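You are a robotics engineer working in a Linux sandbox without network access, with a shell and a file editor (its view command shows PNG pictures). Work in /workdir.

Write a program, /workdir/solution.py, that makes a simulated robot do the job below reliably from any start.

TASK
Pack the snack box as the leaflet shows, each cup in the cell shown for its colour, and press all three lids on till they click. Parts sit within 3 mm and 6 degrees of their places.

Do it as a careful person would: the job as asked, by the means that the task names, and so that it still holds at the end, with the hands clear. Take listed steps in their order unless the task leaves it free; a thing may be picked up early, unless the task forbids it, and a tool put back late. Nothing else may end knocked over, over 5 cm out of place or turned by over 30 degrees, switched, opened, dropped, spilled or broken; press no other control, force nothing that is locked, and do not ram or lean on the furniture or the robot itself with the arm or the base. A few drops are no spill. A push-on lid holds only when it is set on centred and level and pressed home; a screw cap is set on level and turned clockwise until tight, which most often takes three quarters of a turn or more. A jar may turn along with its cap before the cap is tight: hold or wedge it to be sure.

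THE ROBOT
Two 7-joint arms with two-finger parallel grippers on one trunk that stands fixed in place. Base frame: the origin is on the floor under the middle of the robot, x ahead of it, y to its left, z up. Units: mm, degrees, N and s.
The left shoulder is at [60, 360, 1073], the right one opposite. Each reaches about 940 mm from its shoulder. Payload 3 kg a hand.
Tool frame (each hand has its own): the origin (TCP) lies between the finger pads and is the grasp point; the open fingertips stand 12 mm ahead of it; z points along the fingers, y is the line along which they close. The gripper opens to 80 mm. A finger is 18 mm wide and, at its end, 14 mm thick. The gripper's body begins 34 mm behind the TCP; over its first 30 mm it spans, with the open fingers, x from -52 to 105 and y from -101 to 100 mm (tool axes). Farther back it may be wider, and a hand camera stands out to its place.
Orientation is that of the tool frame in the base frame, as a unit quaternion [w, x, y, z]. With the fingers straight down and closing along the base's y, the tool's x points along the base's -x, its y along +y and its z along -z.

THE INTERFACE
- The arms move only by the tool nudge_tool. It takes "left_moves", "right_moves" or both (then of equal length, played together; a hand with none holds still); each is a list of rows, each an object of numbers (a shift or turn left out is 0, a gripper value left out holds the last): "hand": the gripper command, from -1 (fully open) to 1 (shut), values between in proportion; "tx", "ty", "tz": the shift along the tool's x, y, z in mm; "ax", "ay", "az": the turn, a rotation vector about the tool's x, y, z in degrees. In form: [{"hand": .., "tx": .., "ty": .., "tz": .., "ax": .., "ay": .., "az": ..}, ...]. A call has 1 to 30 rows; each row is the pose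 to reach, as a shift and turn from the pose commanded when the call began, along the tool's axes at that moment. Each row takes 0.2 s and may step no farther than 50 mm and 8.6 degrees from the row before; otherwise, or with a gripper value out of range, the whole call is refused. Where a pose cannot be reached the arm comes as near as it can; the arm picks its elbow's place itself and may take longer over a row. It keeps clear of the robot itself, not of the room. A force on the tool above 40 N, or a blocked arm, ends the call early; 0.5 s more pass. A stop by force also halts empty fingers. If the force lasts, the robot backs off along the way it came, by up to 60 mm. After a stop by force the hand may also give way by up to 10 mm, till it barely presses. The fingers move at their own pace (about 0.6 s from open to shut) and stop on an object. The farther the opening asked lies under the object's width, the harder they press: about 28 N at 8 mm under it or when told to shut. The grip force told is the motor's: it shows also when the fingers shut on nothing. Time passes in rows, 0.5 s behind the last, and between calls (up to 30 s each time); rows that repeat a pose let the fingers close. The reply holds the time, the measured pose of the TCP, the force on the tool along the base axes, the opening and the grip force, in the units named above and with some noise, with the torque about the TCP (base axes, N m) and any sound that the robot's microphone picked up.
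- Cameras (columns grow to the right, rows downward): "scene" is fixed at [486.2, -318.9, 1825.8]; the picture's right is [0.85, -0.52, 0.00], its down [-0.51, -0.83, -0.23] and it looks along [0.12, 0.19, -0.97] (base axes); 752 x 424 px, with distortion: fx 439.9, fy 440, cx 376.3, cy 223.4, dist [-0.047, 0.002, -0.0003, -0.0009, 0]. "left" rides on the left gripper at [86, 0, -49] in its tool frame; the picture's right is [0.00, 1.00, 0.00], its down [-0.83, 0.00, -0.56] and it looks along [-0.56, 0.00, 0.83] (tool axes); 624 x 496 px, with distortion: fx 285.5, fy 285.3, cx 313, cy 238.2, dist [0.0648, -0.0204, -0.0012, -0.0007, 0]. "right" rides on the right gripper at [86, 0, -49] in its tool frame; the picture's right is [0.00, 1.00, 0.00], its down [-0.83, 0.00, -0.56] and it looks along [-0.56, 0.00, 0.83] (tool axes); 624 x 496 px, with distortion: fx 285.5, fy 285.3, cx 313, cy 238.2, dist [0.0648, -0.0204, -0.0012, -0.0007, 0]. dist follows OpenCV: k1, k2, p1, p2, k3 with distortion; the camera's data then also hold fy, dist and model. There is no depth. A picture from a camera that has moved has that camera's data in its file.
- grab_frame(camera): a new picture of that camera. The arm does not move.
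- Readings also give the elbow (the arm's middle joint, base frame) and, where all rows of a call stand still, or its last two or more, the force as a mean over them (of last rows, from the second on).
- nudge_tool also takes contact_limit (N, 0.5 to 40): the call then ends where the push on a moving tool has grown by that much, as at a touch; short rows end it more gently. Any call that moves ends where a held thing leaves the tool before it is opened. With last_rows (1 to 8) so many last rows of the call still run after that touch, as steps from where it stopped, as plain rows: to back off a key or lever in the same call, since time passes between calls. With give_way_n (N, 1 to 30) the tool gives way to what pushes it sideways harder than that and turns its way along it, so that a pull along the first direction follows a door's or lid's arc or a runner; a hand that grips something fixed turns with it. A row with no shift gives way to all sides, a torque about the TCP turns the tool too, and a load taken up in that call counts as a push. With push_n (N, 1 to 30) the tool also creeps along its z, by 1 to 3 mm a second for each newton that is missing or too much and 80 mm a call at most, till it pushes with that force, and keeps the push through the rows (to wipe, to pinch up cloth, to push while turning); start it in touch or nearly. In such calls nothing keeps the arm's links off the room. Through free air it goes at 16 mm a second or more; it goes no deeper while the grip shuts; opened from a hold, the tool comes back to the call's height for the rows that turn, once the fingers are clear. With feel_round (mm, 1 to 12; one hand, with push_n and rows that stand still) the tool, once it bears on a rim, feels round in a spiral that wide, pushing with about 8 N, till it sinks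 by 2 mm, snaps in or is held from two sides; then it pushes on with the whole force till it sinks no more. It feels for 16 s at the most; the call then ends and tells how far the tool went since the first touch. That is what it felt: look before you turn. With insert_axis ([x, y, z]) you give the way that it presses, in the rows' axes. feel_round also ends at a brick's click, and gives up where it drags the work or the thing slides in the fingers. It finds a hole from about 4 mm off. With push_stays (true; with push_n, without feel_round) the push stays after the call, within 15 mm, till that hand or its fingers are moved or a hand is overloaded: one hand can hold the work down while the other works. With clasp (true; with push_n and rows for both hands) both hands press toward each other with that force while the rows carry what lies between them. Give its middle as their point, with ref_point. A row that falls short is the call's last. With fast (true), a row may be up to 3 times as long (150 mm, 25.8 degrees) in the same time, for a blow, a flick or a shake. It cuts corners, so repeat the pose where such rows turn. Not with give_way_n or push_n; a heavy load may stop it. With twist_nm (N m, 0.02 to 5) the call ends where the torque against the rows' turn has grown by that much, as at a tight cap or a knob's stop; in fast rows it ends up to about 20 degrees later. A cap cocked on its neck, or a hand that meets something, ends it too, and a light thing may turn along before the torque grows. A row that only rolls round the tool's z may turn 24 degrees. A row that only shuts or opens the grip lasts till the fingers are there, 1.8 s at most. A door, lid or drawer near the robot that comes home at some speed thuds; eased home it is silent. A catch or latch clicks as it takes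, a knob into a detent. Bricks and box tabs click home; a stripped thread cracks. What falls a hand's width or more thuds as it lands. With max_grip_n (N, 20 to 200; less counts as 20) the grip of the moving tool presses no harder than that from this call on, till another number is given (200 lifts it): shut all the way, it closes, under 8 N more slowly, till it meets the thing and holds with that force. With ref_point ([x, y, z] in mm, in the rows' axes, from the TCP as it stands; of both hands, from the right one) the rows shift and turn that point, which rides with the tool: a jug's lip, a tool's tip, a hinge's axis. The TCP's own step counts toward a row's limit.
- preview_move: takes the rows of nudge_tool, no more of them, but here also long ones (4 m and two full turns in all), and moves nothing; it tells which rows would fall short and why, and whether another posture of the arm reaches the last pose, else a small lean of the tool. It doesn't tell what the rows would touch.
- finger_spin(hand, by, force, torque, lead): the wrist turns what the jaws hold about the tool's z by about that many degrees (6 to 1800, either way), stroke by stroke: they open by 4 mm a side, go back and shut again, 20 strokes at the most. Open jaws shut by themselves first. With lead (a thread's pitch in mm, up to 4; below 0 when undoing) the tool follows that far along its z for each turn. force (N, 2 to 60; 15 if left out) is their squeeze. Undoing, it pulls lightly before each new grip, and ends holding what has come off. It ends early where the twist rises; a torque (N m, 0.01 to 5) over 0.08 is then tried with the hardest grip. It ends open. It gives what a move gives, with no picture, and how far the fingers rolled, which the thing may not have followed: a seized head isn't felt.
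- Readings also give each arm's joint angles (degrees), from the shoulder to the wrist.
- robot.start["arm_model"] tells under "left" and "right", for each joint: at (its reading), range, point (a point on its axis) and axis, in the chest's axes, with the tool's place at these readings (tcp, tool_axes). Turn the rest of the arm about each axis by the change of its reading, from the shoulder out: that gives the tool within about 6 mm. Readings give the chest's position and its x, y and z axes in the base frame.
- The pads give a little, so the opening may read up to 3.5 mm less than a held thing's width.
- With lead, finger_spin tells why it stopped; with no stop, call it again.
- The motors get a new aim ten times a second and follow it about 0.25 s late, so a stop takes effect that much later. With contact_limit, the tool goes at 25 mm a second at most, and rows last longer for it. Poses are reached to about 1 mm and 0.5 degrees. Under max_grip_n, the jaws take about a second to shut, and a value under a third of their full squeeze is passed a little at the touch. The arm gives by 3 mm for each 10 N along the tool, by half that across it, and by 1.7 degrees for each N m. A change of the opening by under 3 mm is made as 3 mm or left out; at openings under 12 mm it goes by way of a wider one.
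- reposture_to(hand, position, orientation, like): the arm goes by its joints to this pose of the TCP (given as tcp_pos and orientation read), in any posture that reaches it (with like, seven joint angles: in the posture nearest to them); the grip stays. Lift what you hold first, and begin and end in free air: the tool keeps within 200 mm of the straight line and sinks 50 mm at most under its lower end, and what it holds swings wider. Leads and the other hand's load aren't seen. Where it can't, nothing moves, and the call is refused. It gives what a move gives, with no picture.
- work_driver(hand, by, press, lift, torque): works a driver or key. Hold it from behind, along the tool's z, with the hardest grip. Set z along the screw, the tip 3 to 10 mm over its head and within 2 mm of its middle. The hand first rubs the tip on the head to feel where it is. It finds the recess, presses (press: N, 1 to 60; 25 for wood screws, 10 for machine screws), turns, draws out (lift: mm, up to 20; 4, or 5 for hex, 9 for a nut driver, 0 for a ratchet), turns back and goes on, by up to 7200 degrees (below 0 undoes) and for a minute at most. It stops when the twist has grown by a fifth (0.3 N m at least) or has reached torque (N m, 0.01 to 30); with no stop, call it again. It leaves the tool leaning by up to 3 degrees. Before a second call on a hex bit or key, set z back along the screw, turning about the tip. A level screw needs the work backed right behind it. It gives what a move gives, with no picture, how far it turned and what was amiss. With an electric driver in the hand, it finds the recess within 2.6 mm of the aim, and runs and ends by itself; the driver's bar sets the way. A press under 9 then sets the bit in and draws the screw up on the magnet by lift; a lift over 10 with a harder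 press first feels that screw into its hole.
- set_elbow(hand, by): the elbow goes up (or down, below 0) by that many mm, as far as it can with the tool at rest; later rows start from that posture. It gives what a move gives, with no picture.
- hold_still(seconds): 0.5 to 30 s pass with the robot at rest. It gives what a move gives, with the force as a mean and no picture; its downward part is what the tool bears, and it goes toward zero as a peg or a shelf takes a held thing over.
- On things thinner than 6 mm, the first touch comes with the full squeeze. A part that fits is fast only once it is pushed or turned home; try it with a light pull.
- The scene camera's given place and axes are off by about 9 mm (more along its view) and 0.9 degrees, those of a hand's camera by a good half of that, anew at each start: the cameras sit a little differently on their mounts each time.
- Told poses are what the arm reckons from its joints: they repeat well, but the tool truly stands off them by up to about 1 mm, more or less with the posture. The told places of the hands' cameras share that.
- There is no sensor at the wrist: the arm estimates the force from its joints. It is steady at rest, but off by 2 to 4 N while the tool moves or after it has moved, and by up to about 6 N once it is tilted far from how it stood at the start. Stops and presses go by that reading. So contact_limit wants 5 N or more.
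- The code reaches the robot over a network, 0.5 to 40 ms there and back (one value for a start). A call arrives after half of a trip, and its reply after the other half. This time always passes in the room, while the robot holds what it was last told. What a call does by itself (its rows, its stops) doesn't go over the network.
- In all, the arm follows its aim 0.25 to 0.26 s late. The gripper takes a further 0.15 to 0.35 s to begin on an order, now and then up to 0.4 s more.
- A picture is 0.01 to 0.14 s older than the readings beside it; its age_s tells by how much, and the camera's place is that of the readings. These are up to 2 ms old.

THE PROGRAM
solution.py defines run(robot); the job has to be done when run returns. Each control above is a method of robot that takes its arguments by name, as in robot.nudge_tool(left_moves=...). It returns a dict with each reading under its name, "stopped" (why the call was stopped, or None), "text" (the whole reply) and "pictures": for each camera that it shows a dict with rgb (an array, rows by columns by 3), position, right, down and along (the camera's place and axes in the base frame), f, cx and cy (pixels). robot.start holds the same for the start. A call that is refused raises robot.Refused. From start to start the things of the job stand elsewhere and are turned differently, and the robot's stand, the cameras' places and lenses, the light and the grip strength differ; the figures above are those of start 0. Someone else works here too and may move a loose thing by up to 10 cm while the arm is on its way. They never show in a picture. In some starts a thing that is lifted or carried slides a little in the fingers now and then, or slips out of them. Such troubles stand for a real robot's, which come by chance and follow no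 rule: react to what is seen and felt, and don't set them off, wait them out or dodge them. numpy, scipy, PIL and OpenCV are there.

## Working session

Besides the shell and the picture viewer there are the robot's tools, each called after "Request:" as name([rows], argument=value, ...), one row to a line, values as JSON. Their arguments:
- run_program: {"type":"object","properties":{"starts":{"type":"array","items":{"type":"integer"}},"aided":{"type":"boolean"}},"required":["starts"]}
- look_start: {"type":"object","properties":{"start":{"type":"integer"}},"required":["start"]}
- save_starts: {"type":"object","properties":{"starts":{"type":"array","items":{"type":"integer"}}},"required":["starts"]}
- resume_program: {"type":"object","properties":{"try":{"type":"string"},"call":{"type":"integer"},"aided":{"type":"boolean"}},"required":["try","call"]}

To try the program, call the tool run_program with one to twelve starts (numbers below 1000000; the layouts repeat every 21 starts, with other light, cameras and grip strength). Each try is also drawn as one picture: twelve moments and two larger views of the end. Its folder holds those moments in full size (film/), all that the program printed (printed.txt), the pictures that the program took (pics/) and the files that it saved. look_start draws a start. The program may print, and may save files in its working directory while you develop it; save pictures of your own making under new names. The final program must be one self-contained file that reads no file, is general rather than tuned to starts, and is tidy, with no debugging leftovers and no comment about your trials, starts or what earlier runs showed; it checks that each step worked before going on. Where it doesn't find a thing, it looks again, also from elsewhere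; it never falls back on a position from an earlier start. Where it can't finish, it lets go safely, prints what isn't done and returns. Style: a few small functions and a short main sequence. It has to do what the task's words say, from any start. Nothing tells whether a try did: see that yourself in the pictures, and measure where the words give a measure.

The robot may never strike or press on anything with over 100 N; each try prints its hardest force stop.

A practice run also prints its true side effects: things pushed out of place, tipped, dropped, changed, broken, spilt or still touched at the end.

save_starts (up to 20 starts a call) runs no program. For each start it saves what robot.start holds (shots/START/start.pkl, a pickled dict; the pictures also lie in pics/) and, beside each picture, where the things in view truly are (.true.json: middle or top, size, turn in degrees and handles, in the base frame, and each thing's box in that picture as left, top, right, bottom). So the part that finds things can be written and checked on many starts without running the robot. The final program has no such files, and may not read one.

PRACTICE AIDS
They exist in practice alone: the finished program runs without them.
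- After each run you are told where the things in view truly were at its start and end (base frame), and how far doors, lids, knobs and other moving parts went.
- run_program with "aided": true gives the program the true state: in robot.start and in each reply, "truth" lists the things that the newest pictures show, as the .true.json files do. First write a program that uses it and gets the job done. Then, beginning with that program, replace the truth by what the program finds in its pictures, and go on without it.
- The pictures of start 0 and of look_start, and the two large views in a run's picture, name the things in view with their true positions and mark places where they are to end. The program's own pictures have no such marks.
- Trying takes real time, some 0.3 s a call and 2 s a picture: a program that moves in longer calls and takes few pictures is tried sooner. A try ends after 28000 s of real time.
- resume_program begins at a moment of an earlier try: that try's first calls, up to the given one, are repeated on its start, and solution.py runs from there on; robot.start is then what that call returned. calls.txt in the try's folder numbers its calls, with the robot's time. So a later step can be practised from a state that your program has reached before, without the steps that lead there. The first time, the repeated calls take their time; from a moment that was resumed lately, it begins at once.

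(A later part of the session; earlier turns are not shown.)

```bash
cd /workdir && sed -n 420,900p solution.py
```

```text
    """Poses at which the pictures show a part standing at about that height, each with its belief."""
    poses = [settle(kind, T, views) for T in candidates(kind, views, middle, radius, flat(0, 0, foot))]
    found = [(belief(kind, T, views), T) for T in poses if kind is BOX or abs(T[2, 3] - foot) < 14]
    return sorted([item for item in found if item[0] > .62], key=lambda item: -item[0])


def stray_poses(kind, views, middle, radius):
    """Poses that a part may have come to: standing or lying, on the table or on other things."""
    leaning = [pose(turn=(lean, 0, 0)) for lean in (-40, 40) if kind in DIVIDERS]
    for rest, ground in product([np.eye(4)] + [kind.lying] * (kind not in LIDS) + leaning, (4, 30, 56)):
        turns = [0] if kind not in CUPS else [0, 180] if tilt(rest) < 45 else [0, 90, 180, 270]
        for T, turn in product(candidates(kind, views, middle, radius, raised(rest, TABLE + ground)), turns):
            T = T @ kind.middle @ pose(turn=(0, turn, 0))
            yield settle(kind, fit(kind, T @ inv(kind.middle), views, [15] * 6, (20, 14, 10, 6, 4), T), views)


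def right_way_up(kind, T, views):
    """Of the two poses with this outline, the upright one, or for a fallen divider the one that has
    the notches where the pictures do."""
    def filled(T):
        return np.nansum([view.overhead("white", apply(T, [kind.notches])) for view in views])

    both = T, T @ pose((0, 0, kind.height), (180, 0, 0))
    return T if kind in CUPS else min(both, key=filled if kind.notches and tilt(T) > 20 else tilt)


def in_sight(view, kind, T):
    corners = view.project(apply(T, np.vstack(kind.pieces)))
    return sample(view.open, corners[None]).mean() > .45


def covers(kind, T, point, margin=15):
    """Whether a point lies in the part or just beside it."""
    half = (*np.vstack(kind.pieces).max(0)[:2], kind.height / 2)
    return np.all(abs(apply(inv(T @ kind.middle), point)) < np.add(half, margin))


# ---------------------------------------------------------------- moving

ROW = ("tx", "ty", "tz", "ax", "ay", "az")
CLEAR = TABLE + 82  # all that stands on the table ends below this height
AIM = 34  # the camera looks across the fingers at this angle
TURNS = (0, -60, -120, -170, 60)  # ways to look, from the arm's own bearing
SPAN = 712  # the wrist gets this far from the shoulder
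HAND, PALM = np.vstack(hand_pieces(80)), np.vstack(hand_pieces(80)[6:])


class Arm:
    """One arm with its gripper and camera."""

    def __init__(self, robot, side):
        self.robot, self.side, self.sign = robot, side, 1 if side == "left" else -1
        self.read(robot.start)
        picture, camera = robot.start["pictures"][side], np.eye(4)
        camera[:3] = np.transpose([picture[key] for key in ("right", "down", "along", "position")])
        self.mount = pose(*screw(inv(self.pose) @ camera).reshape(2, 3))
        self.shoulder = np.add(robot.start["chest position"], robot.start["arm_model"][side]["point"][1])
        self.aim, self.load, self.calibrated, self.clicked = self.pose, None, False, False
        self.far, self.leaflet, self.wall, self.balance = np.inf, (0, 0), -np.inf, None

    def read(self, reply):
        w, x, y, z = reply[f"{self.side}_orientation"]
        turn = Rotation.from_quat([x, y, z, w]).as_rotvec(degrees=True)
        self.pose = pose(reply[f"{self.side}_tcp_pos"], turn)
        self.opening, self.elbow = reply[f"{self.side}_opening"], np.array(reply[f"{self.side}_elbow"])
        self.joints = reply[f"{self.side}_joint angles"]

    def call(self, control, **arguments):
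        """Use one of the robot's controls and take in the readings."""
        try:
            reply = control(**arguments)
        except self.robot.Refused as refusal:
            raise Trouble(f"a move was refused: {refusal}") from None
        self.read(reply)
        return reply

    def send(self, rows, **options):
        """Play rows; True where they ended at a touch that was asked for."""
        reply = self.call(self.robot.nudge_tool, **{f"{self.side}_moves": rows}, **options)
        stop = reply["stopped"] or ""
        aim = self.aim @ pose(*np.reshape([rows[-1].get(key, 0) for key in ROW], (2, 3)))
        trust = 1 if stop or gap(aim, self.pose) > 3 or "push_n" in options else .2
        self.aim = aim @ pose(*screw(inv(aim) @ self.pose).reshape(2, 3) * trust)
        self.clicked |= "snap" in str(reply.get("heard"))
        if self.load and ("left the tool" in stop or self.opening < max(self.load.width - 5, 1.2)):
            self.load = None
            raise Trouble(f"it slipped out of the {self.side} hand", self.pose[:3, 3])
        if stop and "as was asked" not in stop:
            raise Trouble(stop)
        return bool(stop)

    def wrist(self, T):
        """The wrist's middle, from the shoulder, its axis and the forearm's direction at this pose."""
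        flange = T[:3, 3] - 207 * T[:3, 2] - self.shoulder
        axis = unit(np.cross((0, 0, 1), flange))
        for _ in range(3):
            hub = flange - 88 * np.cross(T[:3, 2], axis)
            span, level = norm(hub), norm(hub[:2])
            bend = .21 + np.arccos(min(1, (span ** 2 + 393 ** 2 - 327 ** 2) / (2 * 393 * span)))
            slope = np.arctan2(hub[2], level) - bend
            forearm = np.array([*hub[:2] / level * np.cos(slope), np.sin(slope)])
            axis = unit(np.cross(forearm, T[:3, 2]))
        return hub, axis, forearm

    def twist(self, T):
        """The last joint's angle from the middle of its range."""
        across = self.wrist(T)[1] @ T[:3, :3]
        return wrap(np.degrees(np.arctan2(-across[0], across[1])) + 45 * self.sign)

    def bearing(self, point):
        return azimuth(point[:2] - self.shoulder[:2])

    def strain(self, T):
        """How far a pose lies beyond easy reach, or toward the leaflet or the wall."""
        x, y, z = apply(T, HAND).T
        hub, axis, forearm = self.wrist(T)
        bend, swivel = np.degrees(np.arccos(np.clip(
            [forearm @ T[:3, 2], axis @ unit(np.cross((0, 0, 1), hub))], -1, 1)))
        paper = min(max(x - .8 * (z - TABLE)) - self.far, max(y) + 35 - self.leaflet[0], self.leaflet[1] + 35 - min(y))
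        return np.clip([norm(hub) - SPAN, (310 - norm(hub)) / 2, abs(self.twist(T)) - 150, 1.5 * (24 - bend),
                        swivel - 110, paper, self.wall - min(y)], 0, None).sum()

    def drawn_in(self, T, span):
        """The nearest pose at which the wrist is no farther out than that."""
        hub = self.wrist(T)[0]
        return pose(-unit(hub) * (1, 1, 0) * 1.1 * max(0, norm(hub) - span)) @ T

    def path(self, start, goal, pace):
        """Poses on the straight way to a goal, turning about the vertical the way the wrist can."""
        goal = self.drawn_in(goal, SPAN + 12)
        way = goal[:3, 3] - start[:3, 3]
        _, _, z, w = Rotation.from_matrix((goal @ inv(start))[:3, :3]).as_quat()
        swing = wrap(2 * np.degrees(np.arctan2(z, w)), self.twist(goal) - self.twist(start))
        lean = screw(inv(flat(0, 0, 0, swing) @ start) @ goal)[3:]
        angle = abs(swing) + norm(lean)
        count = 1 + int(max(norm(way) / pace + angle / 16, angle / 8))
        for part in np.arange(1, count) / count:
            T = flat(0, 0, 0, swing * part) @ start @ pose(turn=lean * part)
            T[:3, 3] = start[:3, 3] + way * part
            yield self.drawn_in(T, SPAN + 4)
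        yield from (goal, goal)

    def move(self, goal, pace=40, **options):
        """Go straight to a pose, pace mm to a row; True where a touch ended the move."""
        for _ in range(5):
            rows = [dict(zip(ROW, screw(inv(self.aim) @ T).tolist())) for T in self.path(self.aim, goal, pace)]
            if self.send(rows[:21], **options):
                return True
            if len(rows) <= 21:
                break
        return False

    def reach(self, goal, pace=15):
        """Move, and check that the hand got there."""
        self.move(goal, pace)
        if gap(self.pose, goal) > 3.5:
            raise Trouble(f"the {self.side} arm falls short of a pose")

    def lifted(self, T):
        """That pose, high enough for the hand and its load to pass over the table's things."""
        points = np.vstack([HAND, apply(self.load.held, np.vstack(self.load.kind.body))]) if self.load else HAND
        return raised(T, max(0, CLEAR - apply(T, points)[:, 2].min()))

    def travel(self, goal):
        """Go to a pose over the table's things, and keep the elbow up and the wrist unflipped there."""
        near = gap(self.aim, pose((*goal[:2, 3], self.aim[2, 3])) @ pose(turn=screw(goal)[3:])) < 20
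        for T in [] if near else [self.lifted(self.aim), self.lifted(goal)]:
            if min(gap(T, self.aim), gap(T, goal)) > 2:
                self.move(T, 25 if self.load else 40)
        self.move(goal, 25 if self.load else 40)
        if abs(np.cross(unit(self.wrist(goal)[0] * (1, 1, 0)), self.elbow - self.shoulder)[2]) > 45:
            with suppress(Trouble):
                self.call(self.robot.set_elbow, hand=self.side, by=100)
            self.aim = self.pose
        if abs(self.joints[4]) > 125 or self.joints[5] < 0:
            self.unwind(goal)

    def unwind(self, goal):
        """Bring a wrist that has flipped over back to its usual posture."""
        high = raised(self.lifted(goal), 80)
        self.move(raised(self.aim, 80))
        x, y, z, w = Rotation.from_matrix(high[:3, :3]).as_quat()
        with suppress(Trouble):
            self.call(self.robot.reposture_to, hand=self.side, position=high[:3, 3].tolist(),
                      orientation=[w, x, y, z], like=list(self.robot.start[f"{self.side}_joint angles"]))
        self.aim = self.pose
        self.move(goal, 25)

    def grip(self, opening):
        self.load = None
        self.send([{"hand": float(np.clip(1 - opening / 40, -1, 1))}] * 3)

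    def look(self):
        return View(self.robot.grab_frame(camera=self.side)["pictures"][self.side], self)

    def vantage(self, point, distance, turns=TURNS, steepest=10):
        """A steep view of a point that is in easy reach."""
        def view(turn, slant):
            T = down(point, self.bearing(point) + turn * self.sign, AIM - slant)
            return pose(point - apply(T @ self.mount, (0, 0, distance + max(0, slant - AIM) * 5))) @ T

        def cost(choice):
            T = view(*choice)
            return (self.strain(T) + choice[1] + abs(self.twist(T) - self.twist(self.aim)) / 30
                    + max(0, 360 - norm(self.wrist(T)[0])) / 4)

        return self.drawn_in(view(*min(product(turns, range(steepest, 65, 5)), key=cost)), SPAN)

    def look_from(self, T):
        if self.opening < 75:
            self.move(self.lifted(self.aim))
            self.grip(80)
        self.travel(T)
        return self.look()


# ---------------------------------------------------------------- the table

class Bench:
    """Both arms and what they have found out about the table."""

    def __init__(self, robot):
        self.left, self.right = self.arms = Arm(robot, "left"), Arm(robot, "right")
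        self.box, self.looker, self.last_seen = None, None, None
        self.loose, self.packed, self.tried, self.dragged, self.ledges = [], [], [], [], []

    def home(self, arm):
        """A pose out of the other arm's way, with the box in view."""
        x, y = (620, 0) if self.box is None else self.box[:2, 3]
        return down((max(540, x - 60), y + 20 + 350 * arm.sign, TABLE + 230), -90 * arm.sign, -12)

    def other(self, arm):
        return self.left if arm is self.right else self.right

    def use(self, arm):
        """Take the other arm out of this one's way."""
        other = self.other(arm)
        if gap(self.home(other), other.pose) > 30:
            other.travel(self.home(other))
        return arm

    def arm_for(self, point):
        return self.use(self.left if point[1] > self.box[1, 3] else self.right)

    def things(self):
        return [(BOX, self.box)] + self.loose + [(step.kind, self.box @ step.slot) for step in self.packed]

    def obstacles(self):
        return np.vstack([apply(T, edges(kind.body)) for kind, T in self.things()] + self.ledges)


def box_shift(bench, view, least=.5):
    """Where the picture shows the box, if that is close to where it stood."""
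    T = fit(BOX, bench.box, [view], (3, 3, 0, 0, 0, 1), (8, 5, 3, 2, 2))
    return T if view.arm.calibrated and support(view, BOX, T) > least else None


def find_box(bench, arm):
    """Look for the box where it was last seen, then from farther away."""
    spots = [(650, 0, 380), (520, 0, 380), (780, 0, 380), (650, 150 * arm.sign, 380)]
    if bench.box is not None:
        spots.insert(0, (*bench.box[:2, 3], 230))
    for x, y, distance in spots:
        view = arm.look_from(arm.vantage(np.array([x, y, TABLE + 40]), distance))
        T = None if bench.box is None else box_shift(bench, view)
        for T in [T] if T is not None else [T for _, T in detect(BOX, [view], (x, y), 350, TABLE)]:
            ahead = -90 if bench.box is None else heading(bench.box)
            bench.box = flat(*T[:2, 3], TABLE, heading(T) + 180 * (abs(wrap(heading(T) - ahead)) > 90))
            bench.looker = arm
            return view
    raise Lost("the box is not to be seen")


def calibrate(bench, arm):
    """Find how the camera sits on the hand from several views of the box."""
    told = arm.mount
    for _ in range(3):
        find_box(bench, bench.use(arm))
        middle = apply(bench.box, (0, 0, 40))
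        aside = apply(flat(0, 0, 0, arm.bearing(middle)), (0, 100, 0))
        views = [arm.look_from(arm.vantage(middle + side * aside, distance, [turn], slant))
                 for turn, slant, distance, side in (
                     (60, 20, 210, 0), (0, 34, 300, 0), (0, 20, 250, 1), (0, 20, 250, -1),
                     (0, 4, 190, 0), (-60, 20, 210, 0), (-120, 14, 230, 0), (-170, 20, 210, 0))]
        box, arm.mount = align(
            BOX, views, lambda x: (bench.box @ flat(*x[:2], 0, x[2]), told @ pose(x[3:6], x[6:])),
            (15, 15, 3, 6, 6, 12, 1, 1, 1), (30, 20, 12, 8, 5, 3, 2, 2))
        if min(support(view, BOX, box) for view in views) > .6:
            bench.box, arm.calibrated = box, True
            return
        arm.mount = told
    raise Lost(f"the {arm.side} camera's pictures of the box do not agree")


def survey(bench, arm, middle):
    """Pictures of this arm's side of the table."""
    bench.use(arm)
    return [arm.look_from(arm.vantage(np.array([middle[0] + x, middle[1] + y * arm.sign, TABLE]), 330, [0]))
            for x, y in ((-80, 220), (-60, 340), (120, 340), (100, 220))]


def take_stock(bench, views, middle):
    """Note the loose parts in both arms' pictures: the surest ones, and no more than the job takes."""
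    wanted = [step.kind for step in STEPS]
    found = [(share, kind, T) for arm in bench.arms for kind in dict.fromkeys(wanted)
             for share, T in detect(kind, views[arm], middle + (30, 290 * arm.sign), 380, TABLE + TRAY)
             if on_table(views[arm], T)]
    for _, kind, T in sorted(found, key=lambda item: -item[0]):
        if kind in wanted and not any(covers(*thing, centre(kind, T), 5) for thing in bench.things()):
            wanted.remove(kind)
            bench.loose.append((kind, T))


def set_bounds(bench, views):
    """Tell the arms where the parts end, and across what width the leaflet stands behind them."""
    x, y, _ = np.transpose([T[:3, 3] for _, T in bench.things()])
    far = max(*x, x[0] + 110) + 60
    strip = table_grid((far + 440, y[0]), 420, 10, TABLE)[:, :12]
    bare = np.nan_to_num([view.overhead("wood", strip) for view in views]).max(0) > .5
    covered = [y[0], *strip[bare.mean(1) < .75, 0, 1]]
    for arm in bench.arms:
        arm.far, arm.leaflet, arm.wall = far, (min(covered), max(covered)), min(y) - 110


def on_table(views, T, margin=-20):
    """Whether a pose lies that far within the table's top as the pictures show it."""
    grid = table_grid(T[:2, 3], 300, 10, TABLE)
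    wood = np.nan_to_num([view.overhead("wood", grid) for view in views]).mean(0) > .3
    hull = cv2.convexHull(grid[wood][:, :2].astype(np.float32)) if wood.sum() > 2 else None
    return hull is not None and cv2.pointPolygonTest(hull, tuple(T[:2, 3]), True) > margin


# ---------------------------------------------------------------- making the box reachable

def overreach(bench, box):
    """How far the box's cells lie beyond the reach of upright hands."""
    cells = apply(box, list(product((-67, 67), (-34, 34), [0])))
    return max(0, max(norm((cells - arm.shoulder)[:, :2], axis=1).max() for arm in bench.arms) - 775)


def crowding(box, points):
    """How much room is missing for a hand between the box and these points."""
    return max(0, 70 - (abs(apply(inv(box), points)[:, :2]) - (107, 74)).max(1).min())


def free_place(bench, views, part=((0, 0, 0),)):
    """The nearest pose of the box, on bare table and away from that part, at which both arms reach all its cells."""
    grid = table_grid(bench.box[:2, 3], 450, 5, TABLE)
    seen = np.nan_to_num([view.overhead("wood", grid) for view in views]).max(0)
    under_box = np.all(abs(apply(inv(bench.box), grid)[..., :2]) < (122, 89), axis=2)
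    taken = cv2.medianBlur(((seen < .5) & ~under_box).astype(np.float32), 3)
    foot = np.array(list(product(np.linspace(-116, 116, 30), np.linspace(-83, 83, 22), [0])))

    def cost(step):
        stages = [pose((step[0] * share, step[1] * share, 0)) @ bench.box @ flat(0, 0, 0, step[2] * share)
                  for share in (.5, 1)]
        blocked = sum(sample(taken, (apply(T, foot) - grid[0, 0])[None, :, :2] / 5).sum() for T in stages)
        return (overreach(bench, stages[1]) + .6 * crowding(stages[1], part) + 1.5 * blocked
                + .15 * norm(step[:2]) + .4 * abs(step[2]))

    x, y, turn = min(product(range(-250, 60, 10), range(-120, 121, 10), (-24, -12, 0, 12, 24)), key=cost)
    return pose((x, y, 0)) @ bench.box @ flat(0, 0, 0, turn)


def bring_box(bench, goal):
    """Slide the box to a pose, holding it by its wall."""
    holds = [down((x, y, BOX.tips + 12), yaw + flip) for flip in (0, 180)
             for x, y, yaw in ((0, 67.5, 0), (0, -67.5, 0), (100.5, 30, 90), (-100.5, -30, 90),
                               (100.5, -30, 90), (-100.5, 30, 90))]

    def cost(choice):
        arm, grasp = choice
        return sum(10 * arm.strain(raised(T @ grasp, 30)) + abs(arm.twist(T @ grasp)) / 30
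                   + (T @ grasp)[0, 3] / 30 + abs(grasp[0, 3]) / 30 for T in (bench.box, goal))

    arm, grasp = min(product(bench.arms, holds), key=cost)
    find_box(bench, bench.use(arm))
    arm.travel(raised(bench.box @ grasp, 30))
    arm.grip(34)
    if not arm.move(bench.box @ grasp, 6, contact_limit=7):
        arm.grip(0)
        arm.move(raised(goal @ grasp, .5), 10, contact_limit=12)
        bench.box = flat(*(arm.pose @ inv(grasp))[:2, 3], TABLE, heading(arm.pose @ inv(grasp)))
        arm.grip(24)
    arm.move(raised(arm.aim, 40))
    find_box(bench, arm)


def prepare(bench):
    """Find the box and the parts, bring the box within reach and calibrate the cameras on it."""
    first = find_box(bench, bench.use(bench.left))
    middle = bench.box[:2, 3]
    views = {arm: survey(bench, arm, middle) for arm in bench.arms}
    all_views = [first] + views[bench.left] + views[bench.right]
    goal = free_place(bench, all_views)
    for _ in range(3):
        if overreach(bench, bench.box) - overreach(bench, goal) > 12:
            bring_box(bench, goal)
    for arm in bench.arms:
        calibrate(bench, arm)
    take_stock(bench, views, middle)
    set_bounds(bench, all_views)


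# ---------------------------------------------------------------- choosing a hold

HOPELESS = 200  # no hold is tried that costs more


def edges(pieces):
    """Points along the rims and sides of prisms."""
    points = []
    for piece in pieces:
        rings = piece.reshape(2, -1, 3)
        for a, b in zip(rings.swapaxes(0, 1), np.roll(rings, 1, axis=1).swapaxes(0, 1)):
            rims = np.linspace(a, b, 1 + int(norm(a[1] - b[1]) / 4), endpoint=False)
            points.append(np.linspace(rims[:, 0], rims[:, 1], 3).reshape(-1, 3))
    return np.vstack(points)


def ledges(view, kind, T):
    """Points on the trays round a part that has come to lie on the bare table."""
    corners, grid = apply(T, np.vstack(kind.body)), table_grid(T[:2, 3], 240, 3, TABLE + TRAY)
    if corners[:, 2].min() > TABLE + TRAY / 2:
        return []
    bare = np.nan_to_num([view.overhead(colour, grid) for colour in ("wood", "white", kind.colour)], nan=1).max(0)
    tray = cv2.medianBlur((bare < .3).astype(np.uint8), 3)
    cv2.fillConvexPoly(tray, cv2.convexHull(np.int32((corners - grid[0, 0])[:, :2] / 3 + .5)), 0)
    inner = cv2.erode(tray, np.ones((3, 3)))
    inner[::4, ::4] = 0
    return [grid[tray > inner]]


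def clearance(hand, opening, obstacles):
    """The hand's least distance from the obstacles on its way in, negative where it hits one."""
    points = apply(inv(hand), obstacles[norm(obstacles - hand[:3, 3], axis=1) < 160])
    return min(np.maximum(piece.min(0) - (0, 0, 50) - points, points - piece.max(0)).max(1).min(initial=50)
               for piece in hand_pieces(opening))


def awkwardness(bench, arm, hand, opening, obstacles):
    """What speaks against bringing the fingers to this pose, an earlier failure there included."""
    hub, axis, _ = arm.wrist(hand)
    offsets = obstacles - arm.shoulder - hub
    along = offsets @ axis
    wrist = np.maximum(norm(offsets - np.outer(along, axis), axis=1) - 60, abs(along - 37) - 100).min()
    body = apply(hand, PALM)[:, 2].min() - TABLE - TRAY
    room = min(wrist, body, clearance(hand, opening, obstacles))
    unlike = [norm(hand[:3, 3] - T[:3, 3]) + 40 * norm(np.cross(hand[:3, 1], T[:3, 1])) for T in bench.tried]
    return (4 * arm.strain(hand) + 15 * max(0, norm(hub) - SPAN - 8) + abs(arm.twist(hand)) / 90
            + 3 * max(0, 6 - room) + 20 * max(0, 2 - room) + sum(max(0, 50 - 2 * distance) for distance in unlike))


def hold(kind, pitch=0, aside=0):
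    """The hand's pose on a part that it holds from above."""
    return down((-aside, 0, kind.tips + overhang(pitch)), 0, pitch)


def overhang(pitch):
    """How far the fingertips of a pitched hand reach below its grasp point."""
    return 12 * np.cos(np.radians(pitch)) + 9 * abs(np.sin(np.radians(pitch)))


def plan_drop(arm, kind, held, place):
    """What the best turn of the part in its place costs, and that turn."""
    def cost(turn):
        hand = place @ turn @ inv(held)
        return 3 * arm.strain(hand) + abs(wrap(heading(hand) - arm.bearing(hand[:3, 3]))) / 30

    best = min((flat(0, 0, 0, turn) for turn in ((45, 135, 225, 315) if kind.round else (0, 180))), key=cost)
    return cost(best), best


def top_holds(bench, arm, step, asides=(0,)):
    """Holds from above, each with what it costs to set the part down with it."""
    kind = step.kind
    holds = [(hold(kind, pitch, aside), .3 * pitch + abs(aside) / 4)
             for pitch in range(0, 45 if kind.round else 25, 5) for aside in asides]
    return [(grasp, cost + plan_drop(arm, kind, inv(grasp), bench.box @ step.slot)[0]) for grasp, cost in holds]
```

```bash
cd /workdir && sed -n 900,1445p solution.py
```

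```text
def plan_grasp(bench, arm, step, T):
    """The best hold from above: its cost, the part's pose turned to suit it, and the hand's pose on that."""
    kind, obstacles = step.kind, bench.obstacles()

    def cost(choice):
        turn, (grasp, drop) = choice
        hand = T @ flat(0, 0, 0, turn) @ grasp
        return (awkwardness(bench, arm, hand, kind.width + 16, obstacles) + drop
                + 15 * abs(hand[2, 1]) + 15 * max(0, -hand[2, 0]))

    choice = min(product(range(0, 360, 10 if kind.round else 180), top_holds(bench, arm, step)), key=cost)
    return cost(choice), T @ flat(0, 0, 0, choice[0]), choice[1][0]


def holds_on(kind, T):
    """Poses and widths at which a hand can close on a part: a fallen cup is taken near its foot,
    a lying divider by its long edges, and a leaning one is pinched at its top."""
    if not fallen(kind, T):
        return [(T @ flat(0, 0, 0, turn) @ hold(kind, pitch), kind.width)
                for turn in range(0, 360, 20 if kind.round else 180) for pitch in (0, 20)]
    ways = list(product((0, 180), (0, 15, 30)))
    if kind.round and tilt(T) > 150:
        return [(down(apply(T, (0, 0, 6)), yaw, pitch), 47) for yaw in range(0, 360, 20) for pitch in (0, 15)]
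    if kind.round:
        return [(down(apply(T, (0, 0, 14)), azimuth(T[:3, 2]) + flip, pitch), 48) for flip, pitch in ways]
    holds = []
    for (flip, pitch), x in product(ways, (-56, -40, 40, 56) + ((-85, 85) if kind is LONG else (-20, 20))):
        low, high = sorted(apply(T, [(x, 0, 0), (x, 0, kind.height)]), key=lambda end: end[2])
        if high[2] - low[2] < 21:
            tips, width = (*(low + high)[:2] / 2, low[2] - 4.5), norm((high - low)[:2])
        else:
            tips, width = high + (low - high) * 4.5 / (high - low)[2] - (0, 0, 4.5), kind.width
        holds.append((raised(down(tips, azimuth(T[:3, 0]) + flip, pitch), overhang(pitch)), width))
    return holds


def easiest_hold(bench, arm, kind, T, obstacles):
    """Its cost, the hand's pose and the width."""
    return min(((awkwardness(bench, arm, hand, width + 14, obstacles), hand, width)
                for hand, width in holds_on(kind, T)), key=lambda choice: choice[0])


def plan_drag(bench, arm, kind, T, view):
    """What it costs to draw a part to where it can be held, the shut hand's pose on it, and the shift."""
    obstacles, middle, points = bench.obstacles(), centre(kind, T), apply(T, edges(kind.body))
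    frame = flat(*middle[:2], TABLE + 4, azimuth(T[:3, 2]) + 90 if fallen(kind, T) else heading(T))
    rest = frame @ kind.lying if fallen(kind, T) else frame
    half, lowest = abs(apply(inv(frame), points)[:, :2]).max(0), points[:, 2].min()
    asides = ([frame[:3, 0] * half[0] * part for part in (0, .5, -.5)] if kind in DIVIDERS
              else [unit((arm.shoulder - middle) * (1, 1, 0)) * by for by in {0, 20 * (kind is DIP_LID)}])
    touches = [(backed(down(middle + aside, heading(frame) + yaw, pitch), 12), norm(aside) / 2 + pitch / 5)
               for aside, yaw, pitch in product(asides, range(0, 360, 30), (0, 20, 35))]
    touches = sorted(touches, key=lambda touch: awkwardness(bench, arm, touch[0], 0, obstacles) + touch[1])[:6]
    higher = obstacles[abs(obstacles[:, 2] - lowest - 20) < 17]

    def overlap(shift):
        return (half - abs(apply(inv(frame), higher - shift)[:, :2])).min(1).max(initial=0)

    def plan(shift, then):
        stages = np.vstack([np.linspace(0, shift, 9), np.linspace(shift, shift + then, 4)])
        efforts = [sum(awkwardness(bench, arm, pose(shift * part) @ hand, 0, obstacles) for part in (0, 1)) + extra
                   for hand, extra in touches]
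        stuck = [unit(shift) @ unit(way) for start, way in bench.dragged if norm(start - middle) < 12]
        ends = [pose(shift * part + then) @ rest for part in (.6, 1)]  # the part may lag behind the fingers
        cost = (sum(easiest_hold(bench, arm, kind, end, obstacles)[0] for end in ends) / 2 + min(efforts)
                + 4 * sum(max(0, overlap(stage) - overlap(0)) for stage in stages)
                + norm(shift) / 5 + norm(then) / 2 + 100 * np.sum(np.clip(stuck, 0, 1) ** 3))
        return cost, touches[np.argmin(efforts)][0], shift

    ways = [(apply(flat(0, 0, 0, yaw), (length, 0, 0)), np.zeros(3))
            for yaw in range(0, 360, 24) for length in (35, 60, 90)]
    if kind in DIVIDERS:  # out of a gap lengthwise, to be drawn sideways after that
        ways += [(frame[:3, 0] * x, frame[:3, 1] * y) for x in (-130, -90, -50, 50, 90, 130) for y in (-35, 35)]
    return min((plan(*way) for way in ways if on_table([view], pose(middle + sum(way)), 25)),
               key=lambda plan: plan[0], default=(np.inf, None, None))


def meetings(bench, giver, side, grasp):
    """Poses of a part in the air at which the two holds lean apart, each toward its own arm."""
    across = unit(grasp[:3, 2] - side[:3, 2]) * giver.sign
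    up = (side[:3, 0] + grasp[:3, 0]) / 20 - grasp[:3, 2] - side[:3, 2]
    up = unit(up - across * (across @ up))
    turn = np.eye(4)
    turn[:3, :3] = np.cross(across, up), across, up
    return [flat(x, bench.box[1, 3] + y * giver.sign, TABLE + 190, yaw) @ pose(turn=(0, lean, 0)) @ turn
            for x, y, yaw, lean in product((560, 620), (0, 110), (-30, 0, 30), (0, 20))]


def plan_handover(bench, giver, step, T):
    """The best handover: its cost, the first hold and its width, the second hold and its turn, where they meet."""
    kind, taker, obstacles = step.kind, bench.other(giver), bench.obstacles()
    holds = top_holds(bench, taker, step, [0] + [18, -18] * (kind in DIVIDERS) + [35, -35] * (kind is SHORT))
    sides = [(awkwardness(bench, giver, hand, width + 14, obstacles), inv(T) @ hand, width)
             for hand, width in holds_on(kind, T) if width > 10]
    pairs = []
    for first, side, width in sorted(sides, key=lambda item: item[0])[:20]:
        fingers = apply(side, edges(hand_pieces(width + 16)))
        turns = azimuth(side[:3, 1]) + np.arange(0, 360, 90) if kind.round else (0, 180)
        for (grasp, drop), turn in product(holds, [flat(0, 0, 0, turn) for turn in turns]):
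            room = clearance(turn @ grasp, kind.width + 16, fingers)
            if room > 3:
                pairs.append((first + drop + max(0, 10 - room) + 10 * abs(side[2, 2]), side, width, grasp, turn))
    plans = [(cost + 4 * giver.strain(at @ side) + 4 * taker.strain(at @ turn @ grasp)
              + taker.strain(backed(at @ turn @ grasp, 110)), side, width, grasp, turn, at)
             for cost, side, width, grasp, turn in sorted(pairs, key=lambda pair: pair[0])[:80]
             for at in meetings(bench, giver, side, turn @ grasp)]

    def with_carry(plan):
        cost, side, *_, at = plan
        return cost + max(map(giver.strain, giver.path(raised(T @ side, 110), at @ side, 100)))

    return min(sorted(plans, key=lambda plan: plan[0])[:300], key=with_carry, default=[np.inf])


# ---------------------------------------------------------------- finding and picking

@dataclass
class Load:
    """A part in the fingers: its pose in the tool frame, and the hand's pose that puts it back."""
    kind: Kind
    width: float
    held: np.ndarray
    source: np.ndarray


@dataclass(eq=False)
class Step:
    """A part, its place in the box's frame, and from how far above that it is let go."""
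    kind: Kind
    slot: np.ndarray
    drop: float = 1
    pot: "Step" = None
    clicked: bool = False
    error: tuple = (0, 0)

    @property
    def aim(self):
        """Where the part is taken: a dip lid goes to its pot as that was last seen."""
        return pose((*self.pot.error, 0)) @ self.slot if self.pot else self.slot


def vacant(bench, kind):
    """The steps for this kind of part that are not done yet."""
    return [step for step in STEPS if step.kind is kind and step not in bench.packed]


def fit_in_place(bench, step, views):
    """The pose of a part that is taken to be in its place."""
    spread = ((1, .3, 5, .3, 4, .3) if step.kind in DIVIDERS else (3, 3, 4, 3, 3, 3) if step.kind is BLOCK
              else (3, 3, .5, .5, .5, 3))
    return fit(step.kind, bench.box @ step.slot, views, spread)


def doubt(bench, kind, T):
    """What speaks against a find: it is far from where the part was lost, on the leaflet, or a block on its side."""
    x, y, _ = point = centre(kind, T)
    on_leaflet = bench.left.leaflet[0] - 20 < y < bench.left.leaflet[1] + 20
    return (norm(point - bench.last_seen) / 2500 + max(0, x - bench.left.far + (60 if on_leaflet else -60)) / 120
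            + (kind is BLOCK) * abs(T[2, 1]) / 5)


def strays(bench, kind, views, middle, radius):
    """Poses of parts of this kind that are not yet accounted for, each with how likely it is the lost one."""
    for view, (other, T) in product(views, bench.things()[1:]):
        if other.colour == kind.colour:
            view.hide(other.body, T, 9)
    poses = [fit_in_place(bench, step, views) for step in vacant(bench, kind)]
    return [(belief(kind, T, views) - doubt(bench, kind, T), right_way_up(kind, T, views))
            for T in [*poses, *stray_poses(kind, views, middle, radius)]
            if -4 < centre(kind, T)[2] - TABLE < 110 and on_table(views, T)]


def search(bench, kind):
    """Look for a part from three sides of the point where it was lost, then all over the table."""
    point, middle = bench.last_seen, bench.box[:2, 3]
    arm = bench.arm_for(point)
    if kind is not LID:
        find_box(bench, arm)
    views = [arm.look_from(arm.vantage(np.array([*point[:2], TABLE + 20]), 280, [turn], 15))
             for turn in (50, 0, -60)]
    found = strays(bench, kind, views, point, 250)
    for arm in (arm, bench.other(arm)):
        if all(item[0] < .72 for item in found):
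            found += strays(bench, kind, survey(bench, arm, middle), middle + (30, 250 * arm.sign), 380)
    share, T = max(found, key=lambda item: item[0], default=(0, None))
    if share > .6:
        return T
    others = [item for item in bench.loose if item[0].colour != kind.colour]
    if len(others) == len(bench.loose):
        raise Lost(f"the {kind.name} is not to be seen")
    bench.loose = others
    raise Trouble("it may lie on a part of its own colour")


def urgency(bench, kind, T):
    """Low for a part that is best taken first: near the box, on top of others, and not fallen over."""
    return norm(T[:2, 3] - bench.box[:2, 3]) - 10 * centre(kind, T)[2] + 450 * fallen(kind, T)


def locate(bench, kind):
    """The arm that is to fetch a part of this kind, its view of it and the part's pose."""
    known = [n for n, (other, _) in enumerate(bench.loose) if other is kind]
    if not known:
        raise Trouble("it has not been found yet", bench.box[:3, 3])
    _, guess = bench.loose.pop(min(known, key=lambda n: urgency(bench, *bench.loose[n])))
    bench.last_seen = centre(kind, guess)
    arm = bench.arm_for(bench.last_seen)
    if bench.looker is not arm:
        find_box(bench, arm)
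    for turns in (TURNS, [50], [0], [-60]) if tilt(guess) > 20 else [TURNS]:
        view = arm.look_from(arm.vantage(bench.last_seen, 200 + kind.height / 2, turns))
        T = settle(kind, guess, [view], .5)
        if support(view, kind, T) > (.6 if kind is LID else .5):
            return arm, view, T
    raise Trouble("it is no longer where it was")


def seize(bench, arm, kind, T, grasp, width, first):
    """Look at a part once more from close by and close the fingers on it."""
    arm.travel(backed(T @ grasp, 55))
    views, other = [first, arm.look()], bench.other(arm)
    for view in views:
        view.hide(hand_pieces(other.opening), other.pose)
    if other.load or covers(BOX, bench.box, T[:3, 3], 0):
        T = fit(kind, T, views, (2, 2, 2) + (2 if other.load else .5,) * 3, about=T @ kind.middle)
    else:
        T = settle(kind, T, views, 1)
    if min(support(view, kind, T) for view in views) < (.55 if kind is LID else .4 if tilt(T) < 20 else .25):
        raise Trouble("it is no longer where it was")
    goal = T @ grasp
    bench.tried.append(goal)
    arm.grip(width + (14 if fallen(kind, T) else 16))
    arm.reach(backed(goal, 50))
    touched = arm.move(goal, 2 if fallen(kind, T) else 4, contact_limit=7)
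    if gap(arm.pose, goal) > 7:
        raise Trouble("the fingers did not get round it")
    if touched:
        arm.move(backed(arm.aim, -1.5))
    slack = 8 if fallen(kind, T) else 4
    with suppress(Trouble):  # fingertips that rest on the table may trip the force stop as they close
        arm.grip(width - slack - 5)
    if abs(arm.opening - width) > slack or arm.opening < 1.2:
        raise Trouble("the fingers missed it")
    bench.tried.pop()
    arm.load = Load(kind, arm.opening, inv(grasp), goal)


def hand_over(bench, giver, kind, T, first, side, width, grasp, turn, meeting):
    """Take up a fallen part and pass it to the other hand, which takes it from its top."""
    taker = bench.other(giver)
    seize(bench, giver, kind, T, side, width, first)
    bench.tried.append(giver.aim)
    giver.move(raised(giver.aim, 110), 25)
    view = giver.look()
    lifted = fit(kind, view.hand @ inv(side), [view], (3, 1, 4, 10, 8, 2), (16, 10, 6, 4, 3, 2), view.hand)
    giver.travel(meeting @ side)
    held = giver.pose @ inv(view.hand) @ lifted @ turn
    seize(bench, taker, kind, held, grasp, kind.width, taker.look_from(backed(held @ grasp, 110)))
    taker.load.source = taker.drawn_in(flat(*centre(kind, T)[:2], TABLE + TRAY, heading(taker.aim)) @ grasp, SPAN)
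    giver.grip(width + 16)
    giver.move(backed(giver.aim, 70), 20)
    return bench.use(taker)


def drag(bench, arm, hand, shift):
    """Set the shut fingers on a part that cannot be held where it is, and draw it aside."""
    bench.dragged.append((bench.last_seen, shift))
    arm.travel(raised(hand, 55))
    arm.grip(0)
    arm.move(raised(hand, -10), 3, contact_limit=6)
    arm.move(raised(arm.aim, -2.5))
    arm.move(pose(shift) @ arm.aim, 5, push_n=5, contact_limit=22)
    arm.move(raised(arm.aim, 50), 15)


def slide_block(bench, arm, T, slot):
    """Draw a block to its place under the fingertips; one that has caught on an edge, by its high end."""
    end = np.sign(T[2, 0]) * (tilt(T) > 5)
    shift = slot[:3, 3] + 60 * end * np.sign(slot[:3, 0] @ T[:3, 0]) * slot[:3, 0] - apply(T, (63 * end, 0, 0))
    hands = [backed(down(apply(T, (40 * end, 0, BLOCK.height)), heading(slot) + yaw), 12) for yaw in (90, 270)]
    drag(bench, arm, min(hands, key=lambda hand: arm.strain(hand) + abs(arm.twist(hand)) / 30), shift * (1, 1, 0))


def lay_aside(bench, arm, kind, T, first, hand, width):
    """Lift a part out of a tight spot and lay it on bare table."""
    grid = table_grid(bench.box[:2, 3], 400, 10, TABLE)
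    bare = np.nan_to_num(arm.look_from(arm.vantage(bench.box[:3, 3], 400)).overhead("wood", grid)) > .5
    room = 10 * cv2.distanceTransform(bare.astype(np.uint8), cv2.DIST_L2, 3).clip(0, 9)
    foot = (*centre(kind, T)[:2], apply(T, np.vstack(kind.body))[:, 2].min())
    spots = [(pose(spot - foot) @ hand, free) for spot, free in zip(grid[bare], room[bare]) if free > room.max() - 25]
    seize(bench, arm, kind, T, inv(T) @ hand, width, first)
    arm.load.source = min(spots, key=lambda spot: 2 * arm.strain(spot[0]) + gap(spot[0], hand) / 30 - spot[1])[0]


def make_room(bench, arm, points):
    """Slide the box away from a part that is beside it, as long as no cups keep the fingers off its wall."""
    if any(step.kind.round for step in bench.packed) or not 30 < crowding(bench.box, points) < 90:
        return False
    goal = free_place(bench, [arm.look_from(arm.vantage(bench.box[:3, 3], 400))], points)
    if crowding(goal, points) > crowding(bench.box, points) - 15:
        return False
    bring_box(bench, goal)
    return True


def work_free(bench, arm, kind, T, view, cost, easy):
    """Do what helps with a part that is hard to take where it is; it has to be looked for anew after that."""
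    effort, *grasp = easiest_hold(bench, arm, kind, T, bench.obstacles())
    if fallen(kind, T) and effort < min(30, cost - 50):
        lay_aside(bench, arm, kind, T, view, *grasp)
        raise Trouble("it had to be laid aside first")
    if cost > 80 and make_room(bench, arm, apply(T, edges(kind.body))):
        raise Trouble("the box had to be moved away from it")
    effort, *way = plan_drag(bench, arm, kind, T, view)
    if effort < HOPELESS and cost > min(effort + easy, HOPELESS):
        drag(bench, arm, *way)
        raise Trouble("it had to be drawn clear first", arm.pose[:3, 3])


def pick(bench, step):
    """Take the step's part; gives the arm that holds it."""
    kind = step.kind
    arm, view, T = locate(bench, kind)
    for slot in [bench.box @ other.slot for other in vacant(bench, BLOCK) if kind is BLOCK]:
        if norm((T - slot)[:2, 3]) < 20 and T[2, 3] - slot[2, 3] < 36 and abs(slot[:3, 0] @ T[:3, 0]) > .8:
            slide_block(bench, arm, T, slot)
            raise Trouble("it had caught on its cell's edge")
    bench.ledges = ledges(view, kind, T)
    cost, *plan = (plan_handover if fallen(kind, T) else plan_grasp)(bench, arm, step, T)
    easy = 40 if kind in DIVIDERS and tilt(T) > 20 else 120
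    if cost > easy:
        work_free(bench, arm, kind, T, view, cost, easy)
    if cost > HOPELESS:
        raise Lost(f"the hands cannot get at the {kind.name}")
    if fallen(kind, T):
        return hand_over(bench, arm, kind, T, view, *plan)
    seize(bench, arm, kind, *plan, kind.width, view)
    return arm


# ---------------------------------------------------------------- placing

def box_in_place(bench, arm):
    """Whether the box stands where it did; the other hand looks where the load blocks the view."""
    own = arm.load.kind not in (BLOCK, LID)
    view = (arm if own else bench.other(arm)).look()
    view.hide(arm.load.kind.body, arm.pose @ arm.load.held, 14)
    if not own:
        view.hide(hand_pieces(arm.opening), arm.pose, 12)
    for step in bench.packed:
        if step.kind.round:
            view.hide(step.kind.body, bench.box @ step.slot)
    T = box_shift(bench, view, .5 if own else .25)
    if T is None or gap(T, bench.box) > 6:
        return False
    if own:
        bench.box = T
    return True


def way_in(arm, step, slot, held):
    """The hand's poses from over a place down to it. A divider dips one corner into its groove,
    feels for the wall there and only then comes level."""
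    depth = TABLE + RIM - slot[2, 3]
    if step.kind not in DIVIDERS:
        return [raised(slot, up) @ inv(held) for up in (depth + 20, step.drop)]
    half = step.kind.pieces[0][:, 0].max()
    ways = [[slot @ pose((end * (half + out), 0, up + 7), (0, end * lean, 0)) @ pose((-end * half, 0, -7)) @ inv(held)
             for out, up, lean in ((-.3, depth + 15, 6), (-.3, depth - 7, 6), (2.2, depth - 7, 6),
                                   (1.2, depth - 7, 6), (1.2, depth - 8, 0), (1.2, step.drop, 0))]
            for end in (1, -1)]
    return min(ways, key=lambda way: arm.strain(way[0]))


def lower(arm, step, slot):
    """Lower the load into a place; False where it lands on something on the way."""
    first, *way = way_in(arm, step, slot, arm.load.held)
    arm.reach(first)
    touched = any(arm.move(T, 2 if gap(T, arm.aim) < 24 else 4, contact_limit=7) for T in way)
    if touched and arm.pose[2, 3] - way[-1][2, 3] > (1.5 if step.kind is BLOCK else 20):
        arm.move(raised(arm.aim, max(0, first[2, 3] - arm.aim[2, 3])), 10)
        return False
    return True


def place(bench, arm, step):
    """Carry the load over its place and set it in, feeling about where it catches on an edge."""
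    slot = step.aim @ plan_drop(arm, step.kind, arm.load.held, bench.box @ step.slot)[1]
    over = raised(slot, RIM + 25 - slot[2, 3]) @ inv(arm.load.held)
    bench.use(arm).travel(bench.box @ over)
    if not box_in_place(bench, arm):
        known = bench.box
        find_box(bench, bench.use(bench.other(arm)))
        if gap(bench.box, known) < 4:  # the two arms reckon a little differently
            bench.box = known
        bench.use(arm).travel(bench.box @ over)
    arm.clicked = False
    if not any(lower(arm, step, bench.box @ slot @ pose((x, y, 0)))
               for x, y in ((0, 0), (0, 1.2), (0, -1.2), (2, 0), (-2, 0))):
        raise Trouble("it does not go into its place")
    bench.last_seen = arm.pose[:3, 3]
    release(arm)


def release(arm):
    arm.grip(arm.opening + (7 if arm.load and arm.load.kind is BLOCK else 10))
    arm.move(backed(arm.aim, 50), 15)


def let_go(bench):
    """Set down what a hand still holds, and lift the hands clear."""
    for arm in sorted(bench.arms, key=lambda arm: arm.load is not None):
        if arm.load:
            bench.use(arm).travel(raised(arm.load.source, 40))
            arm.move(raised(arm.load.source, -10), 4, contact_limit=7)
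            bench.last_seen = arm.pose[:3, 3]
        if arm.opening < 75:
            release(arm)


def press(bench, arm, step):
    """Push on a lid's middle with the shut fingers, harder and harder till it clicks."""
    T = down(apply(bench.box @ step.aim, (0, 0, step.kind.height + 12)), heading(arm.pose))
    arm.grip(0)
    arm.reach(raised(T, 14))
    arm.move(raised(T, -4), 1, contact_limit=5)
    for force in (10, 15, 20, 25, 30, 30):
        if not arm.clicked:
            arm.send([{}] * 6, push_n=force)
    step.clicked = arm.clicked
    arm.move(raised(T, 30), 15)
    if not step.clicked:
        raise Trouble("it did not click")


# ---------------------------------------------------------------- checking

def inspect(bench, arm, step):
    """A picture of a packed part, and its pose in the box's frame."""
    kind, T = step.kind, bench.box @ step.slot
    top, across = apply(T, (0, 0, kind.height)), (heading(T) + 90 - arm.bearing(T[:3, 3])) * arm.sign
    view = arm.look_from(arm.vantage(top, 200, (across, across + 180), 20) if kind in DIVIDERS
                         else arm.vantage(top, 200, steepest=0))
    box = box_shift(bench, view)
    if box is not None:
        bench.box, bench.looker = box, arm
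    elif kind is not LID:
        view = find_box(bench, arm)
    T = fit_in_place(bench, step, [view])
    return view, inv(bench.box) @ T


def seated(step, T):
    """Whether a pose in the box's frame is the step's place, near enough to be left or centred."""
    shift = T[:3, 3] - step.slot[:3, 3]
    square = step.kind.round or abs(wrap(2 * (heading(T) - heading(step.slot)))) < 10
    return max(abs(shift)) < 8 and shift[2] < 4 and tilt(T) < 5 and square


def recentre(bench, arm, step, T, view):
    """Slide a part to its cell's middle: a round one between the fingers, a block under their tips."""
    if step.kind is BLOCK:
        slide_block(bench, arm, bench.box @ T, bench.box @ step.slot)
    else:
        seize(bench, arm, step.kind, *plan_grasp(bench, arm, step, bench.box @ T)[1:], step.kind.width, view)
        arm.move(pose(-bench.box[:3, :2] @ step.error) @ arm.aim, 1)
        release(arm)


def confirm(bench, arm, step):
    """Check that the part sits in its place, and centre it if it has play there."""
    kind, bench.last_seen = step.kind, apply(bench.box, step.slot[:3, 3])
    for good in (1.3, 1.3, 1.8, 2.2, 2.8):
        view, T = inspect(bench, arm, step)
        if support(view, kind, bench.box @ T) < (.7 if kind.round else .4) or not seated(step, T):
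            raise Trouble("it does not sit in its place")
        step.error = (T - step.slot)[:2, 3]
        if kind in SNUG or norm(step.error) < good:
            return
        recentre(bench, arm, step, T, view)
    raise Trouble("it does not stay in its cell's middle")


def account_for(bench, step, T):
    """Note a part that was found again: as loose, or as packed where it sits in a place of its kind."""
    for other in vacant(bench, step.kind):
        if seated(other, inv(bench.box) @ T) and (other.clicked or other.kind not in LIDS):
            return bench.packed.append(other)
    bench.loose.append((step.kind, T))


# ---------------------------------------------------------------- the job

def pack(bench, step):
    """Get one part into its place, finding it again after each mishap."""
    for attempt in range(15):
        try:
            if attempt:
                let_go(bench)
                account_for(bench, step, search(bench, step.kind))
            if step in bench.packed:
                return None if step.kind in SNUG else confirm(bench, bench.arm_for(bench.last_seen), step)
            arm = pick(bench, step)
            place(bench, arm, step)
            if step.kind in LIDS:
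                press(bench, arm, step)
            confirm(bench, arm, step)
            return bench.packed.append(step)
        except Trouble as trouble:
            print(f"{step.kind.name}: {trouble}")
            bench.last_seen = bench.last_seen if trouble.point is None else trouble.point
            bench.packed, bench.looker = [other for other in bench.packed if other is not step], None
    raise Lost(f"the {step.kind.name} could not be packed")


def stand_clear(bench):
    """End with empty hands, away from the box."""
    with suppress(Trouble):
        let_go(bench)
    for arm in bench.arms:
        with suppress(Trouble):
            arm.travel(bench.home(arm))


# the leaflet's steps in their order, with the places of its view from above
POTS = [Step(POT, flat(0, y, DECK)) for y in (33.3, -33.3)]
STEPS = ([Step(SHORT, flat(x, 0, FLOOR, 90)) for x in (33, -33)]
         + [Step(BLOCK, flat(x, 0, FLOOR, 90), drop) for x, drop in ((-66.3, 42), (0, 24), (66.3, 42))]
         + [Step(LONG, flat(0, 0, DECK))]
         + [Step(kind, flat(x, y, DECK)) for kind, x, y in (
             (OLIVE, -66.3, 33.3), (CHEESE, 66.3, -33.3), (CUCUMBER, 66.3, 33.3), (PEPPER, -66.3, -33.3))]
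         + POTS + [Step(DIP_LID, raised(pot.slot, 36), 2, pot) for pot in POTS]
         + [Step(LID, flat(0, 0, 45), 2)])


def run(robot):
    bench = Bench(robot)
    try:
        prepare(bench)
        for step in STEPS:
            pack(bench, step)
        print("The box is packed and all three lids have clicked.")
    except Exception as reason:
        print(f"Stopped: {reason}. Not done:", ", ".join(s.kind.name for s in STEPS if s not in bench.packed))
    stand_clear(bench)
```

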